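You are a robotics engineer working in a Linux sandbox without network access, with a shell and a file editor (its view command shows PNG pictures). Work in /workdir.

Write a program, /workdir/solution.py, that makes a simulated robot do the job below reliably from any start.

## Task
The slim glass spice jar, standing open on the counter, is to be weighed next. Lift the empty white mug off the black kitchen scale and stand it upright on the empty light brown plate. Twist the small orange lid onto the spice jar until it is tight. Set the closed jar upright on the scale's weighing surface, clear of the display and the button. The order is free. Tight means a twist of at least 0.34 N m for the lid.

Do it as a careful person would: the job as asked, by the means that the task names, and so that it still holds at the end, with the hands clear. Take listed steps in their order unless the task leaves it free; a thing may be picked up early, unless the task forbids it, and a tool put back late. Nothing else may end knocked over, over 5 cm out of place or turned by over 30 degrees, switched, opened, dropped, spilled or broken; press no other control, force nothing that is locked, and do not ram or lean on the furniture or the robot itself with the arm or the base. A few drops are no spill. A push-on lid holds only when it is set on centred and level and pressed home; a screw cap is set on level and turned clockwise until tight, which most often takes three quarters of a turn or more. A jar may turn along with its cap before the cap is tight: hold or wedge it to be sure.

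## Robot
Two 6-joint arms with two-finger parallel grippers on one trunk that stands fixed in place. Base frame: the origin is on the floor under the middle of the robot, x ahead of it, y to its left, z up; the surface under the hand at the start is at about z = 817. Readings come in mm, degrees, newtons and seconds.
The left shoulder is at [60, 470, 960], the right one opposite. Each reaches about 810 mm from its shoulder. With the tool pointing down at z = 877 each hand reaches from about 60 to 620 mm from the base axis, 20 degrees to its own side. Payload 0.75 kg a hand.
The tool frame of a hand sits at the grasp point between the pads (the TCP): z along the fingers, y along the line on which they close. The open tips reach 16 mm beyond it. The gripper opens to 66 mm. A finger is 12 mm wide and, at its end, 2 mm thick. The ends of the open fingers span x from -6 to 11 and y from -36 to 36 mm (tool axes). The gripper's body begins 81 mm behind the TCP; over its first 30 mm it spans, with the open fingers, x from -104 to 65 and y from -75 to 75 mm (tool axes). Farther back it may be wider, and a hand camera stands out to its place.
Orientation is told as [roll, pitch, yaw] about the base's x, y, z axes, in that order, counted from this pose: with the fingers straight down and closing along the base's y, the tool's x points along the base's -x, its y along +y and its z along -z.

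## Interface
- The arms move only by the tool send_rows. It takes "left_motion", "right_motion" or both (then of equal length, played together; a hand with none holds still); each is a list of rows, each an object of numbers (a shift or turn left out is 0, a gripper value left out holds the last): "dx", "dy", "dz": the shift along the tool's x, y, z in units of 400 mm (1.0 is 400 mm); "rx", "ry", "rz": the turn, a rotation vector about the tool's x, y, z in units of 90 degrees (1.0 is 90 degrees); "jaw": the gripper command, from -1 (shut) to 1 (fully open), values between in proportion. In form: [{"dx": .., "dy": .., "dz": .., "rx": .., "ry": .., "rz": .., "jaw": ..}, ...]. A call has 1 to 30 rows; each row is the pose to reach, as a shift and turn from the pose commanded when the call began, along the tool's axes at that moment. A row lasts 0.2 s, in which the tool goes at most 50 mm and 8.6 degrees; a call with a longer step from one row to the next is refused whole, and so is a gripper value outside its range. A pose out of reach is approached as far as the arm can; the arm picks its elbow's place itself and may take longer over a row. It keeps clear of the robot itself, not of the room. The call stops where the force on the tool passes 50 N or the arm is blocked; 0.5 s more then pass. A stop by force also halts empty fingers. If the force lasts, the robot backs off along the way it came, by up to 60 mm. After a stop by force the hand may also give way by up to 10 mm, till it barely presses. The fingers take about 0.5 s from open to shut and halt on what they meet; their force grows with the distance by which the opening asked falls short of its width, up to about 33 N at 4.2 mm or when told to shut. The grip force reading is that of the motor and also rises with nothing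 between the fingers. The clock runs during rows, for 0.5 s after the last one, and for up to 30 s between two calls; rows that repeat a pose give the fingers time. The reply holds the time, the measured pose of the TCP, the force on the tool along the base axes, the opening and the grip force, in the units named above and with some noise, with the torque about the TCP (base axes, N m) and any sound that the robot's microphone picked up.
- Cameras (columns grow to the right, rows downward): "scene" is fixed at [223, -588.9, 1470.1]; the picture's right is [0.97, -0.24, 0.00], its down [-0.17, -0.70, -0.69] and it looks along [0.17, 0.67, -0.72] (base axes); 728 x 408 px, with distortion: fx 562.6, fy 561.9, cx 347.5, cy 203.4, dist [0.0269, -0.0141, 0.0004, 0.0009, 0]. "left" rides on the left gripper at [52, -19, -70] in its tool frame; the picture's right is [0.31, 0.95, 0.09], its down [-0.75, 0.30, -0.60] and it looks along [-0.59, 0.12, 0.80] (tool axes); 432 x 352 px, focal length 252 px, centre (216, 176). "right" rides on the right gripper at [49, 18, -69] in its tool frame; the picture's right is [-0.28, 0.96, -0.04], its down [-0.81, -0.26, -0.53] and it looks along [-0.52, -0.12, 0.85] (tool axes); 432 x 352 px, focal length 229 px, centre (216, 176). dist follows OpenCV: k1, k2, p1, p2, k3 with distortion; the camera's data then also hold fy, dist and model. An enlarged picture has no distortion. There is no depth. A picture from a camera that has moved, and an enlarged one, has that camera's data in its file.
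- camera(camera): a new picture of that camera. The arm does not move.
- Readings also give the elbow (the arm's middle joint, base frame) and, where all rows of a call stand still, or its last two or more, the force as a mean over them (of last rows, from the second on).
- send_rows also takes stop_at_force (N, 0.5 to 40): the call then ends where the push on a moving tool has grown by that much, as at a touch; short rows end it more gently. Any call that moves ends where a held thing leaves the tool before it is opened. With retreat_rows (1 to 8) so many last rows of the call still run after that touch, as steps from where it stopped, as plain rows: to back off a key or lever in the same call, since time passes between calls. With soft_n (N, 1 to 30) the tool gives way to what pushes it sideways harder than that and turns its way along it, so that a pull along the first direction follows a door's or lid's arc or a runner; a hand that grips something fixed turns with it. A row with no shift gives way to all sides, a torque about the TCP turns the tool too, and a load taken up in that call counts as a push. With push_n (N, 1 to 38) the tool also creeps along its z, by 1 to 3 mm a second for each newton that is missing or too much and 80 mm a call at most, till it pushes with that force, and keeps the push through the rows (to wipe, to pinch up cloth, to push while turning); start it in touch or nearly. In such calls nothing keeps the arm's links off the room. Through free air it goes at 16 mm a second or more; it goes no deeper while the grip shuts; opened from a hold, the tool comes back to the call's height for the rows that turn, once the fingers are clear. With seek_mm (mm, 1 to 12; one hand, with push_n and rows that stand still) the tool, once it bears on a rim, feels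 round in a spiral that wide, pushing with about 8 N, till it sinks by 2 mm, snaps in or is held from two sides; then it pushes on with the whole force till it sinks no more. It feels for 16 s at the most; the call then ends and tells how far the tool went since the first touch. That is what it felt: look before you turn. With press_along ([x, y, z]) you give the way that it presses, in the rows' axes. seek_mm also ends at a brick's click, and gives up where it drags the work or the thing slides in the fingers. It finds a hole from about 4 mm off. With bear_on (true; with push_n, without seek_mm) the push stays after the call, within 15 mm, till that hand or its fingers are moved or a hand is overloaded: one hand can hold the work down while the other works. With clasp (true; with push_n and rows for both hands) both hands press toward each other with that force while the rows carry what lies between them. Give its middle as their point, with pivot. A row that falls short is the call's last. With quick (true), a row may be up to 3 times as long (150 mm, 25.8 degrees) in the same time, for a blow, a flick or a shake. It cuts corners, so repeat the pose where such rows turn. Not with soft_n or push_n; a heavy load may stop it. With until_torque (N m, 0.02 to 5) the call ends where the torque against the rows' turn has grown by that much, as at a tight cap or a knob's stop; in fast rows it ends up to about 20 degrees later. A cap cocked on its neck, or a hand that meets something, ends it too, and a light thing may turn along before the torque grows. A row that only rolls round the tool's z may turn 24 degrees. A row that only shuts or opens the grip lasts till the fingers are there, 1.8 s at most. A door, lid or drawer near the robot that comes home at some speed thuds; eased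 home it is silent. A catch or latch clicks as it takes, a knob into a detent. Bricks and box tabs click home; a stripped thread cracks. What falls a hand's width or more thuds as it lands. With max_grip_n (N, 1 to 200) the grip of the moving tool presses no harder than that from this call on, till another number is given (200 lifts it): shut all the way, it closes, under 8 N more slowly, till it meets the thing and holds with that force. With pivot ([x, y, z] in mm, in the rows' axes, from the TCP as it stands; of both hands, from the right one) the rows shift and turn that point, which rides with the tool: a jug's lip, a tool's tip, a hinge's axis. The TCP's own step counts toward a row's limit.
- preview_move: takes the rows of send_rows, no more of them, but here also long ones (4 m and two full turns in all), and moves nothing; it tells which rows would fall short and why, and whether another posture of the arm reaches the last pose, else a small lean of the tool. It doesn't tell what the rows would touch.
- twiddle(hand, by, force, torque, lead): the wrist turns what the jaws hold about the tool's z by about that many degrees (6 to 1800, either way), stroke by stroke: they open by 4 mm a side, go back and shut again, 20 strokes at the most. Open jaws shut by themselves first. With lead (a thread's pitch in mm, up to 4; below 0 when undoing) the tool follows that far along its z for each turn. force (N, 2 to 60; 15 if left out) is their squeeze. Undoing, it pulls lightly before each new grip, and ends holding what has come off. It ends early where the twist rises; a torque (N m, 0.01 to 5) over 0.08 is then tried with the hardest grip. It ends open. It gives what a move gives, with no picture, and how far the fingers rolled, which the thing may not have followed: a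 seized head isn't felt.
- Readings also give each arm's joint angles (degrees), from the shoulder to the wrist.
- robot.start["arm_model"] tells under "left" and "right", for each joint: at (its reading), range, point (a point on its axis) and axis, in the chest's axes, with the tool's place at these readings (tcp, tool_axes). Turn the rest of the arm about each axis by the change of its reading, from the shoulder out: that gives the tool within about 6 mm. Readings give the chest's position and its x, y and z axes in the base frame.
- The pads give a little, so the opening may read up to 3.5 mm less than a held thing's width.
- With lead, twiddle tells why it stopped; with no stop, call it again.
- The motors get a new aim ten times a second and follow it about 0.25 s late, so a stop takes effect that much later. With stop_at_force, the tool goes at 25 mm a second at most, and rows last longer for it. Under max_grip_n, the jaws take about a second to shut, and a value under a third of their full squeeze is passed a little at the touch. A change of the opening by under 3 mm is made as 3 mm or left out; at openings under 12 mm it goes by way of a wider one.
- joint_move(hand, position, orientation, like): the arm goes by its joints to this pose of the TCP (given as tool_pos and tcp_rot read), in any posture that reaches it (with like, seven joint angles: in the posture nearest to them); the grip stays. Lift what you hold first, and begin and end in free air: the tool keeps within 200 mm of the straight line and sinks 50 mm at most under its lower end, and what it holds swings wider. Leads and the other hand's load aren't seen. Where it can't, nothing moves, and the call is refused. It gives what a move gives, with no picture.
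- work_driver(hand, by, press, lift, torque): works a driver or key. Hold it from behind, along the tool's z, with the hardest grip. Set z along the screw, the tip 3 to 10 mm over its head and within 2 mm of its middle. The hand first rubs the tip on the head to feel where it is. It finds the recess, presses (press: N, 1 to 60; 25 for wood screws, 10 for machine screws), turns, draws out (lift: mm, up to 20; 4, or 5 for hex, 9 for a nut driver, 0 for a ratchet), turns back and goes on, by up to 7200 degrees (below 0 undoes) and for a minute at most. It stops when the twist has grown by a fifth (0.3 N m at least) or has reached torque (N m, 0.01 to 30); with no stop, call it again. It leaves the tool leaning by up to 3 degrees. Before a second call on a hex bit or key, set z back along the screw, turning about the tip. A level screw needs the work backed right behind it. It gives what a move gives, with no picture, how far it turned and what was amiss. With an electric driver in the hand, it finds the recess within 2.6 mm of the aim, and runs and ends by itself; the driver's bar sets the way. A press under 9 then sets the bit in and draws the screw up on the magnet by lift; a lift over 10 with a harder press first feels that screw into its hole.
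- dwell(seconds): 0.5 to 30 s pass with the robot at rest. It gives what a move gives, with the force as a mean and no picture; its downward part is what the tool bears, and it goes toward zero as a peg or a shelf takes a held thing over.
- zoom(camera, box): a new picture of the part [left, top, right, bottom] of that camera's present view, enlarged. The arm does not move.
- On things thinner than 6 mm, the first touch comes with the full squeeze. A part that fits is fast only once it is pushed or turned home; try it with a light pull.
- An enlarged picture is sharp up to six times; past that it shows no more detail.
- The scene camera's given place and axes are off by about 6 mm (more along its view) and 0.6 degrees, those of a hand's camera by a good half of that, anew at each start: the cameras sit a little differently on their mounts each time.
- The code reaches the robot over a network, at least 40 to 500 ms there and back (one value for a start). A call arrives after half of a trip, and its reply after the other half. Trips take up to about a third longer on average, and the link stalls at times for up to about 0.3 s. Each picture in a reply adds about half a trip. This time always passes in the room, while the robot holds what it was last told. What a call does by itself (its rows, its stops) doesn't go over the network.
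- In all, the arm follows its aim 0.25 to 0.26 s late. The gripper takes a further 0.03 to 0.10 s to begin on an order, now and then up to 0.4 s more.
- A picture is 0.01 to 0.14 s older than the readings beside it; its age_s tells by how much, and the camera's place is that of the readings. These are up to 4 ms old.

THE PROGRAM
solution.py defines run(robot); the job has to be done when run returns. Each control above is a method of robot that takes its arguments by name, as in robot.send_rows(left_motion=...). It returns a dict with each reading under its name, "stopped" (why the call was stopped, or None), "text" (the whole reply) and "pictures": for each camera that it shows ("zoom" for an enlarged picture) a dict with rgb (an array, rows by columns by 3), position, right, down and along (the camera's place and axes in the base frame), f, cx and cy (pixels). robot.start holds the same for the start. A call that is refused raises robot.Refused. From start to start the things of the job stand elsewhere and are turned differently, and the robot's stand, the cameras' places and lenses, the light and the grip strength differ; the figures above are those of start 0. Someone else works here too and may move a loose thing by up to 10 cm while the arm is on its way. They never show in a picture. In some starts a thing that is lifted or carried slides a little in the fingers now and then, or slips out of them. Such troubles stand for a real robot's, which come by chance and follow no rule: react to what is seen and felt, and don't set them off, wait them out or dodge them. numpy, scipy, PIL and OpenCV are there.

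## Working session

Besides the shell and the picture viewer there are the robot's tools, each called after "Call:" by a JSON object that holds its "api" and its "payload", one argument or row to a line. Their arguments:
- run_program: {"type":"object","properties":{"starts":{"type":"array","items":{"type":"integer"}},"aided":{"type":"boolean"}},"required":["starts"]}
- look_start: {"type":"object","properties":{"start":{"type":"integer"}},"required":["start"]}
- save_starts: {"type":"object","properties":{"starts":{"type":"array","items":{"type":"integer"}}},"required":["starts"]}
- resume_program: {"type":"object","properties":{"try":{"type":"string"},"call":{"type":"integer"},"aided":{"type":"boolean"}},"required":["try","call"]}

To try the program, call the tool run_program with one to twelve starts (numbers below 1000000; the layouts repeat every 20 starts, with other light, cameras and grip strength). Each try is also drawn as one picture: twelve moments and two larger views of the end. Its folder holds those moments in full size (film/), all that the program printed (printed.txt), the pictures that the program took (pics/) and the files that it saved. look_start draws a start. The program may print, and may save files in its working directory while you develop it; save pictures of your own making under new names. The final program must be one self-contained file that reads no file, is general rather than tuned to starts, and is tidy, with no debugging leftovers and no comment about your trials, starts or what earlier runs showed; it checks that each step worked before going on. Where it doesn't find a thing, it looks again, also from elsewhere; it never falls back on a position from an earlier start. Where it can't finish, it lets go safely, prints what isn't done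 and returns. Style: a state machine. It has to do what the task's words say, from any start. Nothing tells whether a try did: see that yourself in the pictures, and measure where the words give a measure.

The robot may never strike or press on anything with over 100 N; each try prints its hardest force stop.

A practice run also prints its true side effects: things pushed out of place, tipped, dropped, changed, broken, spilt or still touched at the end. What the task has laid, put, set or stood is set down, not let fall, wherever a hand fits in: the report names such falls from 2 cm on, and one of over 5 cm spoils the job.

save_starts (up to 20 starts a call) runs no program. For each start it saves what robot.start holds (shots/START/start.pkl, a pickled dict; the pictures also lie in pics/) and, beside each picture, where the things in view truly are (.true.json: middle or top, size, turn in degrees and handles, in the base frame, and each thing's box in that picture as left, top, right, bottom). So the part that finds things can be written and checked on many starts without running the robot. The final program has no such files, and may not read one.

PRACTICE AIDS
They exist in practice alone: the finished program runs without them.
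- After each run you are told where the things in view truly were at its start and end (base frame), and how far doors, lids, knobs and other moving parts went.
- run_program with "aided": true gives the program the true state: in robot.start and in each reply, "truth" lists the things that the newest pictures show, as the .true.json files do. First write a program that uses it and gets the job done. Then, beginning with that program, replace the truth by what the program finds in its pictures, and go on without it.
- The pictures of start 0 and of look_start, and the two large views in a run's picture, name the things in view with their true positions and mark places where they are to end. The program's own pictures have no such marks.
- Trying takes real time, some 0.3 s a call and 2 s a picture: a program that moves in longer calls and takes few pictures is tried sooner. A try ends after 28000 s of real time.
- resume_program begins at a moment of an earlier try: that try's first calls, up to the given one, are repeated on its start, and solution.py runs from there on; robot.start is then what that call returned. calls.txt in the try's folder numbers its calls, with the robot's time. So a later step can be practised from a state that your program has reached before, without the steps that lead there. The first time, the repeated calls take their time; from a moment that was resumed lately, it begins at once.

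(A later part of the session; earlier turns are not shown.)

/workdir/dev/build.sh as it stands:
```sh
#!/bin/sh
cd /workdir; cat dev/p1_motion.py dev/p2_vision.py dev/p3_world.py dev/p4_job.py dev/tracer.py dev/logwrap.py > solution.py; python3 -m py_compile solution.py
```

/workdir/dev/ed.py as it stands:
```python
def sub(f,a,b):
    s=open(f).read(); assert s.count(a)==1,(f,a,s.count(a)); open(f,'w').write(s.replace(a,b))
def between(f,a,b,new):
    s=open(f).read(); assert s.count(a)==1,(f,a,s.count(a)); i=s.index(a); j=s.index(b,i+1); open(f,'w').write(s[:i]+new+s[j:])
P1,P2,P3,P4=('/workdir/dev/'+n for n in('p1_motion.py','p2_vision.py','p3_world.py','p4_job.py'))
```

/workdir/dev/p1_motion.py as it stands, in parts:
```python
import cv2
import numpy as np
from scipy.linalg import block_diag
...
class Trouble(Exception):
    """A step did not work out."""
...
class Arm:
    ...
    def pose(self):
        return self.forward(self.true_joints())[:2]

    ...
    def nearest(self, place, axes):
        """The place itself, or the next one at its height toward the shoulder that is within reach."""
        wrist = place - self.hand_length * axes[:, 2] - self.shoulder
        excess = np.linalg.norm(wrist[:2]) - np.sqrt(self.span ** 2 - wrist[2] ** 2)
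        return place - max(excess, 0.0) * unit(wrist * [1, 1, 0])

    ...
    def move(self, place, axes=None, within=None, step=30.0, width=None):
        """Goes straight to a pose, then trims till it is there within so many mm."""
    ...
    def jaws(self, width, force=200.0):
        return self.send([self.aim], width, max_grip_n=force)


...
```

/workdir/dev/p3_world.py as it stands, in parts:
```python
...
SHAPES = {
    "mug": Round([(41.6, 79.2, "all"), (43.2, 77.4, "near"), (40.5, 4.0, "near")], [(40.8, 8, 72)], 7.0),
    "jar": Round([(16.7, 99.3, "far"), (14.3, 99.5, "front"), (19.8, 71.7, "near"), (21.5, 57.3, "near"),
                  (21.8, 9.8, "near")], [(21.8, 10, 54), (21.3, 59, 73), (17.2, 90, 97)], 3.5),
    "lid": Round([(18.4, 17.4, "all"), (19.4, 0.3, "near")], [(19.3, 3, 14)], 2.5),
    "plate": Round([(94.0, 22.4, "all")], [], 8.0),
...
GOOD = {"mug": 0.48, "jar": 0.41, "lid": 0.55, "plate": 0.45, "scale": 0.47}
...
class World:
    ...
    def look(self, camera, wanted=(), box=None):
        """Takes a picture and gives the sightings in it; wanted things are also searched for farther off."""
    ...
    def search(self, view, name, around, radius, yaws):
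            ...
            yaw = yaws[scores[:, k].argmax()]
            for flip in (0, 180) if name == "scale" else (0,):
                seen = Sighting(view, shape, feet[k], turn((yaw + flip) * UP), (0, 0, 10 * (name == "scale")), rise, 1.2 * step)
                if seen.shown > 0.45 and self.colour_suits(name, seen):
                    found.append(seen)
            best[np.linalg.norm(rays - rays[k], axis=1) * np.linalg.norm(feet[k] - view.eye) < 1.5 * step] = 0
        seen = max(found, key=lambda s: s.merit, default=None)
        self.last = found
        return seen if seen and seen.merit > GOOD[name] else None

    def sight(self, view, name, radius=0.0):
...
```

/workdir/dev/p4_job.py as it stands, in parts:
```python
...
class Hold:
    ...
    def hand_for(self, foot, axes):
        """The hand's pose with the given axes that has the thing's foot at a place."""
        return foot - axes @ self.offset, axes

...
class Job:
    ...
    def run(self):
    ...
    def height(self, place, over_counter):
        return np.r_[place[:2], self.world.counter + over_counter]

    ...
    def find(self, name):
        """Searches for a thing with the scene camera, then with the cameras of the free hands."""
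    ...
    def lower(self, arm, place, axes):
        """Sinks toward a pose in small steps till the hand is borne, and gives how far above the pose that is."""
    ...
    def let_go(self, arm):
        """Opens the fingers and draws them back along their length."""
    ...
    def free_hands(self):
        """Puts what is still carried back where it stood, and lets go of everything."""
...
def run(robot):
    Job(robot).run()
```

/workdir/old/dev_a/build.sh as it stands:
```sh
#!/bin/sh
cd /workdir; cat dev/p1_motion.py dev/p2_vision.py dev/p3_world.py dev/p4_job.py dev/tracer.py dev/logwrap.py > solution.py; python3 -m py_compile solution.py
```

```bash
cd /workdir && sed -n 1,280p dev/p4_job.py
```

```text
def filled(xs, ys, zs):
    """Points that fill a box."""
    return box_corners(*(np.linspace(a, b, int(abs(b - a) / 12) + 2) for a, b in (xs, ys, zs)))


HAND = np.vstack([filled((-22, 22), (-75, 75), (-72, -95)), filled((-40, 30), (-30, 30), (-85, -220)),
                  filled((-113, -64), (-22, 22), (-92, -133)), filled((43, 57), (-26, 26), (-67, -90)),
                  filled((57, 65), (-26, 26), (-78, -82))]
                 + [filled((-1 - 0.37 * d, 9 + 0.27 * d), (side * 29, side * (30 + min(0.57 * d, 26))), (TIP - d, TIP - d))
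                    for d in range(0, 80, 10) for side in (1, -1)])
BULK = {"mug": (MUG_RADIUS + 30, MUG_HEIGHT), "jar": (JAR_RADIUS, JAR_HEIGHT), "lid": (LID_RADIUS, LID_HEIGHT),
        "plate": (94.0, 24.0)}
LOOKOUTS = {"right": ((450, -200, 130), (370, -100, 60), (380, -220, 15)),
            "left": ((320, 30, -70), (380, 280, -10), (380, 120, -50))}
REST = {"left": (260, 330, -30), "right": (260, -340, 30)}
TRAVEL_HEIGHT, OVER_PLATE, OVER_SCALE, HOP = 150.0, 38.0, 31.0, 28.0
JAR_DIP, JAR_GRIP_HEIGHT, JAR_DEPTH = 19.0, 52.0, 8.0
PAD_MIDDLE = 2.5
LID_ON_THREAD = 89.0
STROKE, LEAST_TURN, MOST_TURN = 60.0, 220.0, 900.0
TIGHT, TIGHTEN_TO = 0.34, 0.62
MOST_SETBACKS = 3
MUG_TASK, LID_TASK, JAR_TASK = "stand the mug on the plate", "twist the lid on tight", "set the jar on the scale"


class Hold:
    """A thing in a hand: where it was taken, the opening on it, and how it sits in the tool's axes."""

    def __init__(self, arm, name, foot):
        self.arm, self.name, self.origin, self.width = arm, name, foot, arm.width
        self.first_axes = arm.pose()[1]
        self.locate(foot, np.eye(3))

    def locate(self, foot, axes):
        place, tool = self.arm.pose()
        self.offset, self.spin = (foot - place) @ tool, tool.T @ axes

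    def pose(self):
        place, tool = self.arm.pose()
        return place + tool @ self.offset, tool @ self.spin

    def droop(self):
        """How far the thing's lean takes its bottom edge below its foot."""
        return SHAPES[self.name].radius * np.linalg.norm(self.pose()[1][:2, 2])

    def lowest(self):
        return self.pose()[0][2] - self.droop()

    @property
    def firm(self):
        return self.arm.width > max(self.width - 12.0, 1.2)

    def check(self):
        if not self.firm:
            raise Trouble(f"the {self.name} has left the fingers")

    def hand_for(self, foot, axes):
        """The hand's pose with the given axes that has the thing's foot at a place."""
        return foot - axes @ self.offset, axes

    def levelled(self, axes):
        """The tool axes next to the given ones that have the thing upright."""
        return turn(swing(axes @ self.spin[:, 2], UP)) @ axes


class Job:
    """The job as a state machine: each state is a method that returns the next one."""

    def __init__(self, robot):
        self.link = Link(robot)
        self.left, self.right = Arm(self.link, "left"), Arm(self.link, "right")
        self.world = World(self.link, {"left": self.left, "right": self.right})
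        self.holds = {}
        self.tight, self.turned = False, 0.0

    def run(self):
        state, setbacks = self.survey, 0
        while state:
            try:
                state = state()
            except Trouble as trouble:
                print(f"{state.__name__}: {trouble}")
                setbacks += 1
                state = self.recover if setbacks < MOST_SETBACKS else self.give_up if setbacks == MOST_SETBACKS else None
        print("Not done: " + "; ".join(self.undone()) if self.undone() else "The job is done.")

    # Moving and looking

    def height(self, place, over_counter):
        return np.r_[place[:2], self.world.counter + over_counter]

    def travel(self, arm, place, axes):
        """Goes to a pose, over the top of the things unless it is close by."""
        here, now = arm.pose()
        if np.linalg.norm((place - here)[:2]) > 25 or np.linalg.norm(turn_vector(now.T @ axes)) > 15:
            top = self.world.counter + TRAVEL_HEIGHT
            if here[2] < top - 10:
                arm.move(arm.nearest(self.height(here, TRAVEL_HEIGHT), now), now)
            if place[2] < top - 10:
                arm.move(arm.nearest(self.height(place, TRAVEL_HEIGHT), axes), axes, step=40)
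        arm.move(arm.nearest(place, axes), axes)

    def hover(self, arm, x, y, heading):
        self.travel(arm, self.height((x, y), 220), attitude(heading))

    def rest(self, arm):
        self.hover(arm, *REST[arm.side])

    def clearance(self, place, axes, ignore):
        """The least distance between the hand at a pose and the known things but one."""
        world, points = self.world, place + HAND @ axes.T
        gaps = [(world.off_scale(points), points[:, 2] - world.counter - SCALE_TOP)]
        for name, (radius, height) in BULK.items():
            if name in world.spots and name != ignore and name not in world.away:
                local = points - world.foot(name)
                gaps.append((np.linalg.norm(local[:, :2], axis=1) - radius, local[:, 2] - height))
        return min(np.hypot(np.maximum(out, 0), np.maximum(up, 0)).min() for out, up in gaps)

    def find(self, name):
        """Searches for a thing with the scene camera, then with the cameras of the free hands."""
        world = self.world
        if name in world.spots and name in world.look_closely(world.foot(name) + 40 * UP, 150, [name]):
            return
        world.spots.pop(name, None)
        if name in world.look("scene", [name]):
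            return
        free = [arm for arm in (self.right, self.left) if arm not in self.holds]
        for arm in free:
            self.rest(arm)
        for arm in free:
            for lookout in LOOKOUTS[arm.side]:
                self.hover(arm, *lookout)
                if name in world.look(arm.side, [name]):
                    break
            self.rest(arm)
            if name in world.spots:
                return
        raise Trouble(f"the {name} is nowhere to be seen")

    def approach(self, arm, name, stations):
        """Goes through the poses that `stations` gives for a thing, and starts over if it is seen to have moved."""
        world = self.world
        for _ in range(5):
            foot = world.foot(name)
            for count, (place, axes) in enumerate(stations(foot)):
                if count:
                    arm.move(arm.nearest(place, axes), axes, 3.0)
                else:
                    self.travel(arm, place, axes)
                if name not in world.look(arm.side, [name]) and name not in world.look_closely(foot + 40 * UP, 150, [name]):
                    raise Trouble(f"the {name} is not where it was")
                if np.linalg.norm(world.foot(name) - foot) > 8:
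                    break
            else:
                return world.foot(name) - foot
        raise Trouble(f"the {name} does not stay in one place")

    def lower(self, arm, place, axes):
        """Sinks toward a pose in small steps till the hand is borne, and gives how far above the pose that is."""
        stalls = 0
        for _ in range(50):
            here = arm.pose()[0]
            above = here[2] - place[2]
            if stalls == 2:
                return above
            if above < -18:
                break
            step = 3.0 if stalls else np.clip(above - 14, 3.0, 9.0)
            arm.move(np.r_[(here if stalls else place)[:2], here[2] - step], axes)
            stalls = stalls + 1 if here[2] - arm.pose()[0][2] < 0.3 * step else 0
            trace('lower', arm, place)
            self.holds[arm].check()
        raise Trouble(f"nothing bears the {self.holds[arm].name}")

    # Holding

    def grip(self, arm, name, foot, width):
        """Shuts the fingers on a part of a thing of a given width."""
        arm.jaws(0)
        if not max(width - 4.5, 1.5) < arm.width < width + 4.0:
            raise Trouble(f"the fingers missed the {name}")
        self.holds[arm] = Hold(arm, name, foot)

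    def watch(self, arm, steady=0.0):
        """Looks how the thing sits in the hand; a change under `steady` mm and degrees is let pass."""
        hold = self.holds[arm]
        hold.check()
        foot, axes = hold.pose()
        seen = self.world.sight_held(self.world.picture(arm.side), hold.name, foot, axes)
        if seen and max(np.linalg.norm(seen.foot - foot), angle_between(seen.axes[:, 2], axes[:, 2])) > steady:
            hold.locate(seen.foot, seen.axes)
        trace('watch', self, hold)

    def carry(self, arm, goal, height):
        """Lifts the held thing to a height and takes it over a goal in short hops, raising it again if it slides."""
        hold = self.holds[arm]
        start, axes = hold.pose()[0], arm.pose()[1]
        twists = [t for t in (0, -10, 10, -20, 20, -30, 30) if arm.reaches(*hold.hand_for(goal, turn(t * UP) @ axes))]
        if not twists:
            raise Trouble(f"the place for the {hold.name} is out of reach")
        self.world.away.add(hold.name)
        for share in np.linspace(0, 1, int(np.linalg.norm((goal - start)[:2]) / HOP) + 2):
            foot = self.height(start + share * (goal - start), height)
            for _ in range(4):
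                place, tool = hold.hand_for(foot + hold.droop() * UP, turn(share * twists[0] * UP) @ axes)
                arm.move(arm.nearest(place, tool), tool, 3.0, step=10)
                self.watch(arm, 6.0)
                if hold.lowest() > foot[2] - 7:
                    break
            else:
                raise Trouble(f"the {hold.name} does not stay up")

    def set_down(self, arm, foot):
        """Stands the held thing on a place below it, and lets go."""
        hold = self.holds[arm]
        if self.lower(arm, *hold.hand_for(foot, arm.pose()[1])) > 8:
            self.watch(arm)
            if hold.lowest() > foot[2] + 10:
                raise Trouble(f"something is under the {hold.name}")
        self.let_go(arm)

    def let_go(self, arm):
        """Opens the fingers and draws them back along their length."""
        hold = self.holds.pop(arm, None)
        place, axes = arm.pose()
        if hold and (hold.name != "lid" or self.world.jar_state == "open"):
            self.world.expect(hold.name, hold.pose()[0])
        arm.relax()
        arm.jaws(min(arm.width + 22, JAW_OPEN))
        if place[2] < self.world.counter + TRAVEL_HEIGHT:
            arm.move(arm.nearest(place - 60 * axes[:, 2] + 3 * UP, axes), axes, step=12)
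        arm.jaws(JAW_OPEN)

    # Grips and goals

    def mug_grip(self, foot):
        """The pose that pinches the mug's wall, with the fingers as steep as the reach allows."""
        arm, plate = self.left, self.world.foot("plate")
        heading = heading_of(foot - arm.shoulder)
        for dip in range(80, 35, -5):
            axes = attitude(heading, dip)
            offset = 39.5 * level(heading - 90) + MUG_HEIGHT * UP + 19 * axes[2, 2] * UP - axes @ [PAD_MIDDLE, 0, -3]
            if all(arm.reaches(self.height(end, z) + offset, axes) for end in (foot, plate) for z in (10, 55)):
                return foot + offset, axes
        raise Trouble("the mug or the plate is out of reach")

    def top_grip(self, name, point):
        """The right hand's pose that takes a round thing from above, turned to keep clear of the others."""
        poses = []
        for dip in (90, 82, 74, 66, 58, 50):
            for heading in range(-120, 220, 10):
                axes = attitude(heading, dip)
                place = point - axes @ [PAD_MIDDLE, 0, 11]
                if self.right.reaches(place + 20 * UP, axes):
                    room = min(self.clearance(place, axes, name), 16)
                    poses.append((room + dip / 2 - abs(wrap(heading - 160)) / 50, place, axes))
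        if not poses:
            raise Trouble(f"the {name} is out of reach")
        return max(poses, key=lambda pose: pose[0])[1:]

    def jar_grip(self, foot):
        """The left hand's pose that holds the jar from the side with room to spare, or None."""
        poses = []
        for heading in range(-70, 16, 5):
            axes = attitude(heading, JAR_DIP)
            place = foot + JAR_GRIP_HEIGHT * UP - axes @ [PAD_MIDDLE, 0, JAR_DEPTH]
            room = min(self.clearance(place - back * axes[:, 2], axes, "jar") for back in (0, 20, 45))
            if room > 6 and self.left.reaches(place + 30 * UP, axes) and self.left.reaches(place, axes):
                poses.append((min(room, 14) - abs(heading + 35) / 5, place, axes))
        if poses and self.right.reaches(foot + TRAVEL_HEIGHT * UP, attitude(90)):
            return max(poses, key=lambda pose: pose[0])[1:]
        return None

    def pan(self):
        """The middle of the weighing surface, which lies off the scale's middle, away from the display."""
        return self.world.foot("scale") + 18 * level(self.world.spots["scale"].yaw) + SCALE_TOP * UP

    def undone(self):
```

```bash
cd /workdir && sed -n 281,541p dev/p4_job.py; cat dev/tracer.py dev/logwrap.py dev/ed.py
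```

```text
        """The parts of the job that are not known to be done."""
        world, known = self.world, set(self.world.spots) - self.world.away
        done = {
            MUG_TASK: {"mug", "plate"} <= known and np.linalg.norm((world.foot("mug") - world.foot("plate"))[:2]) < 20,
            LID_TASK: self.tight,
            JAR_TASK: {"jar", "scale"} <= known and np.linalg.norm((world.foot("jar") - self.pan())[:2]) < 30,
        }
        return [task for task in done if not done[task]]

    # States

    def survey(self):
        world = self.world
        world.look("scene", SHAPES)
        for y in (-170, 20, 230):
            world.look_closely(self.height((440, y), 40), 140, set(SHAPES) - set(world.spots))
        for arm, other in ((self.right, self.left), (self.left, self.right)):
            self.rest(other)
            for lookout in LOOKOUTS[arm.side]:
                self.hover(arm, *lookout)
                world.look(arm.side, set(SHAPES) - set(world.spots))
        return self.choose

    def choose(self):
        world = self.world
        for name in SHAPES:
            if name not in world.spots:
                self.find(name)
        undone = self.undone()
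        if not undone:
            return None
        if MUG_TASK in undone:
            return self.take_mug
        return self.hold_jar if self.jar_grip(world.foot("jar")) else self.shift_jar

    def inspect(self):
        """With the hands clear, looks where everything stands."""
        world = self.world
        self.rest(self.right)
        self.rest(self.left)
        seen = set(world.look("scene"))
        for name in SHAPES:
            if name not in seen and name not in world.away:
                self.find(name)
        return self.choose

    def take_mug(self):
        arm = self.left

        def stations(foot):
            place, axes = self.mug_grip(foot)
            return [(place - 95 * axes[:, 2] - 30 * level(heading_of(axes[:, 2])) + 30 * axes[:, 1], axes),
                    (place - 60 * axes[:, 2], axes)]

        self.approach(arm, "mug", stations)
        foot = self.world.foot("mug")
        place, axes = self.mug_grip(foot)
        arm.move(place - 55 * axes[:, 2], axes, 3.0, width=30)
        arm.move(place, axes, 2.5, step=12)
        self.grip(arm, "mug", foot, 6.0)
        return self.place_mug

    def place_mug(self):
        arm, world = self.left, self.world
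        for _ in range(2):
            plate = world.foot("plate")
            self.carry(arm, plate + PLATE_FLOOR * UP, OVER_PLATE)
            world.look_closely(plate, 200, ["plate"])
            if np.linalg.norm(world.foot("plate") - plate) < 8:
                break
        else:
            raise Trouble("the plate does not stay in one place")
        self.set_down(arm, world.foot("plate") + PLATE_FLOOR * UP)
        self.travel(arm, world.foot("plate") + 200 * UP - 40 * level(-30), attitude(-30))
        world.look(arm.side, ["mug", "plate"])
        return self.inspect

    def shift_jar(self):
        """Stands the jar where both hands can work on it."""
        arm, world = self.right, self.world

        def stations(foot):
            place, axes = self.top_grip("jar", foot + 68 * UP)
            return [(place + 130 * UP, axes), (place + 65 * UP + 25 * axes[:, 0], axes)]

        self.approach(arm, "jar", stations)
        foot = world.foot("jar")
        others = [(world.foot(name), BULK[name][0]) for name in ("mug", "plate", "lid") if name not in world.away]
        goals = [self.pan() * [1, 1, 0] + world.counter * UP + turn(world.spots["scale"].yaw * UP) @ [x, y, 0]
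                 for x in range(-110, 30, 15) for y in range(-220, -130, 15)]
        goals = [goal for goal in goals if all(np.linalg.norm(goal - other) > radius + 55 for other, radius in others)
                 and all(self.jar_grip(goal + 8 * level(way)) for way in (0, 120, 240))]
        if not goals:
            raise Trouble("there is no room to work on the jar")
        goal = min(goals, key=lambda place: np.linalg.norm(place - foot))
        place, axes = self.top_grip("jar", foot + 68 * UP)
        arm.move(arm.nearest(place + 60 * UP, axes), axes, 3.0)
        arm.move(place, axes, 1.5, step=10)
        self.grip(arm, "jar", foot, 2 * JAR_RADIUS)
        self.carry(arm, goal, world.spots["jar"].lift + 13)
        self.set_down(arm, goal)
        return self.inspect

    def take_lid(self):
        arm, world = self.right, self.world

        def stations(foot):
            place, axes = self.top_grip("lid", foot + 10 * UP)
            return [(place + 125 * UP, axes), (place - 25 * axes[:, 2], axes)]

        self.approach(arm, "lid", stations)
        axes = arm.pose()[1]
        axes = turn(swing(axes[:, 1], unit(axes[:, 1] * [1, 1, 0]))) @ axes
        arm.move(world.foot("lid") + 10 * UP - axes @ [PAD_MIDDLE, 0, 11], axes, 1.2, step=8, width=56)
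        self.grip(arm, "lid", world.foot("lid"), 2 * LID_RADIUS)
        world.away.add("lid")
        return self.seat_lid

    def hold_jar(self):
        arm, world = self.left, self.world

        def stations(foot):
            if not self.jar_grip(foot):
                raise Trouble("the jar cannot be held where it stands")
            place, axes = self.jar_grip(foot)
            heading = heading_of(axes[:, 2])
            return [(foot - 130 * level(heading) + 150 * UP, attitude(heading, 60)),
                    (place - 100 * axes[:, 2], attitude(heading, JAR_DIP + 10)), (place - 45 * axes[:, 2], axes)]

        self.approach(arm, "jar", stations)
        axes = attitude(heading_of(arm.pose()[1][:, 2]), JAR_DIP)
        arm.move(world.foot("jar") + JAR_GRIP_HEIGHT * UP - axes @ [PAD_MIDDLE, 0, JAR_DEPTH], axes, 1.2, step=10)
        self.grip(arm, "jar", world.foot("jar"), 2 * JAR_RADIUS)
        if self.tight:
            return self.place_jar
        arm.relax(2.0)
        world.expect("jar", world.foot("jar"), 2.0)
        world.look(arm.side)
        self.holds[arm].locate(world.foot("jar"), np.eye(3))
        return self.take_lid if world.jar_state == "open" else self.tighten

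    def stroke_heading(self):
        """The right hand's heading at the start of a stroke, at which it keeps clear of the left hand."""
        facing = heading_of(self.left.pose()[1][:, 2]) + 180 + STROKE / 2
        return min(facing, heading_of(self.world.foot("jar") - self.right.shoulder) + 155)

    def seat_lid(self):
        arm, world, hold = self.right, self.world, self.holds[self.right]
        for _ in range(3):
            place, axes = hold.hand_for(world.foot("jar") + 125 * UP, hold.levelled(attitude(self.stroke_heading())))
            self.travel(arm, place - 24 * axes[:, 0], axes)
            self.watch(arm)
            world.look(arm.side)
            place, axes = hold.hand_for(world.foot("jar") + LID_ON_THREAD * UP, hold.levelled(axes))
            arm.move(place + 17 * UP, axes, 0.8)
            trace('hover', self)
            if self.lower(arm, place, axes) < 5 or (self.feel_for_neck() and self.lower(arm, place, axes) < 5):
                trace('seated', self)
                world.jar_state, self.turned = "closed", 0.0
                self.holds[self.left].locate(hold.pose()[0] - LID_ON_THREAD * UP, np.eye(3))
                arm.relax(3.0)
                return self.tighten
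            arm.relax()
            arm.move(place + 30 * UP, axes, 3.0)
        raise Trouble("the lid does not go down on the neck")

    def feel_for_neck(self):
        """Rubs the lid lightly over the jar's rim in a widening spiral; tells whether it sinks."""
        arm = self.right
        arm.relax(9.0)
        (place, axes), rim = arm.aim, arm.pose()[0][2]
        for k in range(32):
            arm.send([(place + (2.0 + 0.17 * k) * level(50 * k), axes)])
            trace('rub', self)
            if arm.pose()[0][2] < rim - 1.6:
                arm.relax()
                return True
        return False

    def twist(self, degrees):
        """Turns the lid clockwise about its own axis, and gives the torque against that."""
        arm, hold = self.right, self.holds[self.right]
        place, axes = arm.aim
        turned = axes @ turn(degrees * UP)
        stopped = arm.send([(place + (axes - turned) @ hold.offset, turned)] * 2)
        if stopped:
            raise Trouble(f"the right arm was stopped: {stopped}")
        hold.check()
        self.holds[self.left].check()
        self.turned += degrees
        return -arm.reading("torque") @ arm.read_pose()[1][:, 2]

    def regrip_lid(self):
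        """Takes the lid anew at the start of a stroke."""
        arm, axes = self.right, attitude(self.stroke_heading())
        if self.holds.pop(arm, None):
            arm.relax()
            arm.jaws(52)
        foot, jar = self.holds[self.left].pose()
        foot = foot + jar[:, 2] * np.interp(self.turned, (0, 270), (LID_ON_THREAD, LID_SEAT))
        place = foot - axes @ [PAD_MIDDLE, 0, 21.0]
        if arm.width > 60:
            self.travel(arm, place + 35 * UP, axes)
        arm.move(place, axes, 1.3, step=10, width=52)
        self.grip(arm, "lid", arm.pose()[0] + foot - place, 2 * LID_RADIUS)
        arm.relax(3.0)

    def tighten(self):
        arm, torques = self.right, [0.1]
        while self.turned < MOST_TURN:
            if self.turned or arm not in self.holds or arm.pose()[1][2, 2] > -0.999:
                self.regrip_lid()
            end = self.turned + STROKE
            while self.turned < end:
                free = min(np.median(torques), 0.12)
                step = 1.2 if torques[-1] - free > 0.1 else 12.0 if self.turned < LEAST_TURN else 4.0
                torques.append(self.twist(step))
                if torques[-1] - free > TIGHTEN_TO or min(torques[-25:]) - free > TIGHT + 0.02:
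                    trace('tight', self, torques)
                    self.tight = True
                    self.left.relax()
                    self.let_go(arm)
                    self.rest(arm)
                    return self.place_jar
            trace('stroke', self, torques[-5:])
        raise Trouble("the lid does not get tight")

    def place_jar(self):
        arm, world = self.left, self.world
        world.look_closely(world.foot("scale"), 220, ["scale"])
        self.carry(arm, self.pan(), OVER_SCALE)
        self.set_down(arm, self.pan())
        trace('end', self)
        return self.inspect

    def recover(self):
        self.free_hands()
        return self.inspect

    def give_up(self):
        self.free_hands()
        self.rest(self.right)
        self.rest(self.left)

    def free_hands(self):
        """Puts what is still carried back where it stood, and lets go of everything."""
        world = self.world
        for arm in (self.right, self.left):
            hold = self.holds.get(arm)
            if hold and hold.firm and hold.name in world.away and (hold.name != "lid" or world.jar_state == "open"):
                here = arm.pose()[0]
                place, axes = hold.hand_for(hold.origin, hold.first_axes)
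                top = max(here[2], place[2]) + 25
                arm.move(np.r_[here[:2], top])
                arm.move(arm.nearest(np.r_[place[:2], top], axes), axes, step=20)
                self.lower(arm, place, axes)
            self.let_go(arm)


def run(robot):
    Job(robot).run()


def _truth(fresh=True):
    if fresh: LOG.r.camera and LOG.note(LOG.r.camera(camera='scene'))
    o = {}
    for n, k in (('plate','plate'),('scale','kitchen scale'),('mug','enamel mug'),('jar','spice jar'),('lid','lid')):
        if k in LOG.truth:
            t = LOG.truth[k]; o[n] = (np.r_[t['centre'][:2], t['foot_top_z'][0]]-(16*level(t['yaw']) if n == 'mug' else 0), t['tilt'], t['yaw'])
    return o
_low = []
def trace(tag, *a):
    if tag == 'lower':
        _low.append('%.1f/%.0f' % (a[0].pose()[0][2]-a[1][2], a[0].reading('ft_force')[2])); return
    if tag == 'trim':
        with open('trim.txt', 'a') as f: print(len(LOG.log)-1, a[0].side[0], a[2], *a[1].round(1), *a[0].slack_learnt.round(2).ravel(), file=f)
        return
    if tag == 'watch':
        h = a[1]; f, m = h.pose(); T = _truth(False); t = T.get(h.name)
        say('  watch', *_low, 'w', h.arm.width, 'low %.0f tilt %.0f' % (h.lowest()-a[0].world.counter, angle_between(UP, m[:, 2])), *(['true %.0f %d' % (t[0][2]-T['scale'][0][2], t[1]), (f-t[0])[:2].round()] if t else [])); _low.clear(); return
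    j = a[0]
    if tag == 'rub':
        T = _truth(False); _low.append('r%.1f' % (j.right.pose()[0][2]-j.world.counter) + ('(%d,%d)' % tuple(T['lid'][0]-T['jar'][0])[:2] if T else '')); return
    o = [tag, 'turned %.0f' % j.turned, 'w %.1f %.1f' % (j.left.width, j.right.width), 'Rz %.1f' % (j.right.pose()[0][2]-j.world.counter)]
    if len(a) > 1: o.append(' '.join('%.0f' % (100*t) for t in a[1][-14:]))
    if LOG.truth:
        T = _truth(False)
        o += ['lid-jar', T['lid'][0]-T['jar'][0], 'tilt', T['lid'][1], T['jar'][1], 'rel %d' % ((T['jar'][2]-T['lid'][2]) % 360), 'jyaw %d' % T['jar'][2], 'jz %d' % (T['jar'][0][2]-T['scale'][0][2])]
    say(*o)
def _wrap(cls, name, after):
    f = getattr(cls, name)
    def g(self, *a, **k):
        r = f(self, *a, **k); after(self, r, *a, **k); return r
    g.__name__ = name; setattr(cls, name, g)
def _pic(view, S, tag):
    im = (view.rgb[:, :, ::-1]*255*(.7+.3*(view.free[..., None]>2000))).astype(np.uint8).copy()
    for s in S:
        for p, h, w in zip(s.pixels, s.hits, s.weights):
            if w > 0: cv2.circle(im, tuple(p.round().astype(int).tolist()), 1, (0, 255, 0) if h > .5 else (255, 0, 255), -1)
    cv2.imwrite('v%03d%s.jpg' % (len(LOG.log)-1, tag), im)
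def _picture(w, r, *a, **k): w._view = r
def _look(w, r, camera, wanted=(), box=None):
    _pic(w._view, r.values(), camera[0])
    say('  look', camera, *['%s%.0f' % (n, 100*s.merit) for n, s in r.items()], *['NO-'+n for n in wanted if n not in r])
def _held(w, r, view, name, foot, axes, *a, **k):
    b = r or max(w.last, key=lambda s: s.merit); _pic(view, [b], 'h')
    _low.append('%s%s q%.0f sh%.0f' % (name, '' if r else ' NONE', 100*b.quality, 100*b.shown))
def _lower(j, r, *a, **k): say('  lower', r, *_low); _low.clear()
def _jaws(a, r, width, *x, **k):
    if width == 0: say('  grip', a.side, a.width, a.reading('grasp_force'))
_wrap(World, 'picture', _picture); _wrap(World, 'look', _look); _wrap(World, 'sight_held', _held); _wrap(Job, 'lower', _lower); _wrap(Arm, 'jaws', _jaws)
def _state(name):
    def after(j, r):
        T = _truth(False) if LOG.truth else {}
        say('==', name, 't%.0f' % j.link.reading['t'], *[n[0]+str(j.world.foot(n)-T[n][0]) for n in ('mug', 'jar', 'lid') if n in T and n in j.world.spots and n not in j.world.away])
    return after
for _n in ('survey', 'take_mug', 'place_mug', 'take_lid', 'hold_jar', 'seat_lid', 'tighten', 'place_jar', 'shift_jar', 'recover'): _wrap(Job, _n, _state(_n))


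import pickle as _pk, traceback as _tb
class _Log:
    def __init__(s, r):
        s.r = r; s.start = r.start; s.Refused = r.Refused; s.log = [('start', {}, r.start)]; s.truth = {}; s.note(r.start)
    def note(s, rep):
        for t in rep.get('truth') or []:
            c = t.get('centre', t.get('top'))
            if t['name'] == 'enamel mug' and c[0] > 565 and c[1] < -125: continue
            s.truth[t['name'] + ('' if 'centre' in t else ' top')] = t
    def __getattr__(s, name):
        def f(**kw):
            rep = getattr(s.r, name)(**kw); s.log.append((name, kw, rep)); s.note(rep); return rep
        return f
def say(*a):
    np.set_printoptions(precision=1, suppress=True, linewidth=250)
    with open('show.txt', 'a') as f: print(len(LOG.log) - 1, *a, file=f)
_run = run
def run(robot):
    global LOG
    LOG = _Log(robot)
    try: _run(LOG)
    except Exception: print(_tb.format_exc()[-900:])
    _pk.dump(LOG.log, open('log.pkl', 'wb'))
def sub(f,a,b):
    s=open(f).read(); assert s.count(a)==1,(f,a,s.count(a)); open(f,'w').write(s.replace(a,b))
def between(f,a,b,new):
    s=open(f).read(); assert s.count(a)==1,(f,a,s.count(a)); i=s.index(a); j=s.index(b,i+1); open(f,'w').write(s[:i]+new+s[j:])
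P1,P2,P3,P4=('/workdir/dev/'+n for n in('p1_motion.py','p2_vision.py','p3_world.py','p4_job.py'))
```

```bash
cd /workdir/dev && cat > /tmp/e.py <<'EOF'
import sys; sys.path.insert(0,'/workdir/dev')
from ed import *
sub(P1,'import cv2\n','from contextlib import suppress\n\nimport cv2\n')
between(P4,'    def free_hands(self):','\n\ndef run(robot)','''    def free_hands(self):
        """Puts down what is still carried, and lets go of everything."""
        world = self.world
        for arm in (self.right, self.left):
            hold = self.holds.get(arm)
            if hold and hold.firm and hold.name in world.away and (hold.name != "lid" or world.jar_state == "open"):
                with suppress(Trouble):
                    self.put_back(arm)
            with suppress(Trouble):
                self.let_go(arm)

    def put_back(self, arm):
        """Stands the carried thing where it was taken or, failing that, where it is."""
        hold, (here, now) = self.holds[arm], arm.pose()
        place, axes = hold.hand_for(hold.origin, hold.first_axes)
        top = max(here[2], place[2] + 25)
        try:
            arm.move(arm.nearest(np.r_[here[:2], top], now), now)
            arm.move(arm.nearest(np.r_[place[:2], top], axes), axes, step=20)
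        except Trouble:
            place, axes = hold.hand_for(self.height(hold.pose()[0], 0), arm.pose()[1])
        self.lower(arm, place, axes)
''')
sub(P3,'''        return seen if seen and seen.merit > GOOD[name] else None
''','''        least = GOOD[name] - 0.07 * (name == "jar" and radius < 30)
        return seen if seen and seen.merit > least else None
''')
sub(P4,'''        seen = set(world.look("scene"))
        for name in SHAPES:
            if name not in seen and name not in world.away:
                self.find(name)
''','''        for name in sorted(self.handled - world.away - set(world.look("scene"))):
            self.find(name)
''')
sub(P4,'''        self.holds = {}
''','''        self.holds, self.handled = {}, set()
''')
sub(P4,'''        arm.jaws(0)
''','''        self.handled.add(name)
        arm.jaws(0)
''')
sub(P4,'''                    raise Trouble(f"the {name} is not where it was")
''','''                    del world.spots[name]
                    raise Trouble(f"the {name} is not where it was")
''')
sub(P4,'MOST_SETBACKS = 3','MOST_SETBACKS = 4')
EOF
python3 /tmp/e.py && sh build.sh && echo ok
```

```text
ok
```

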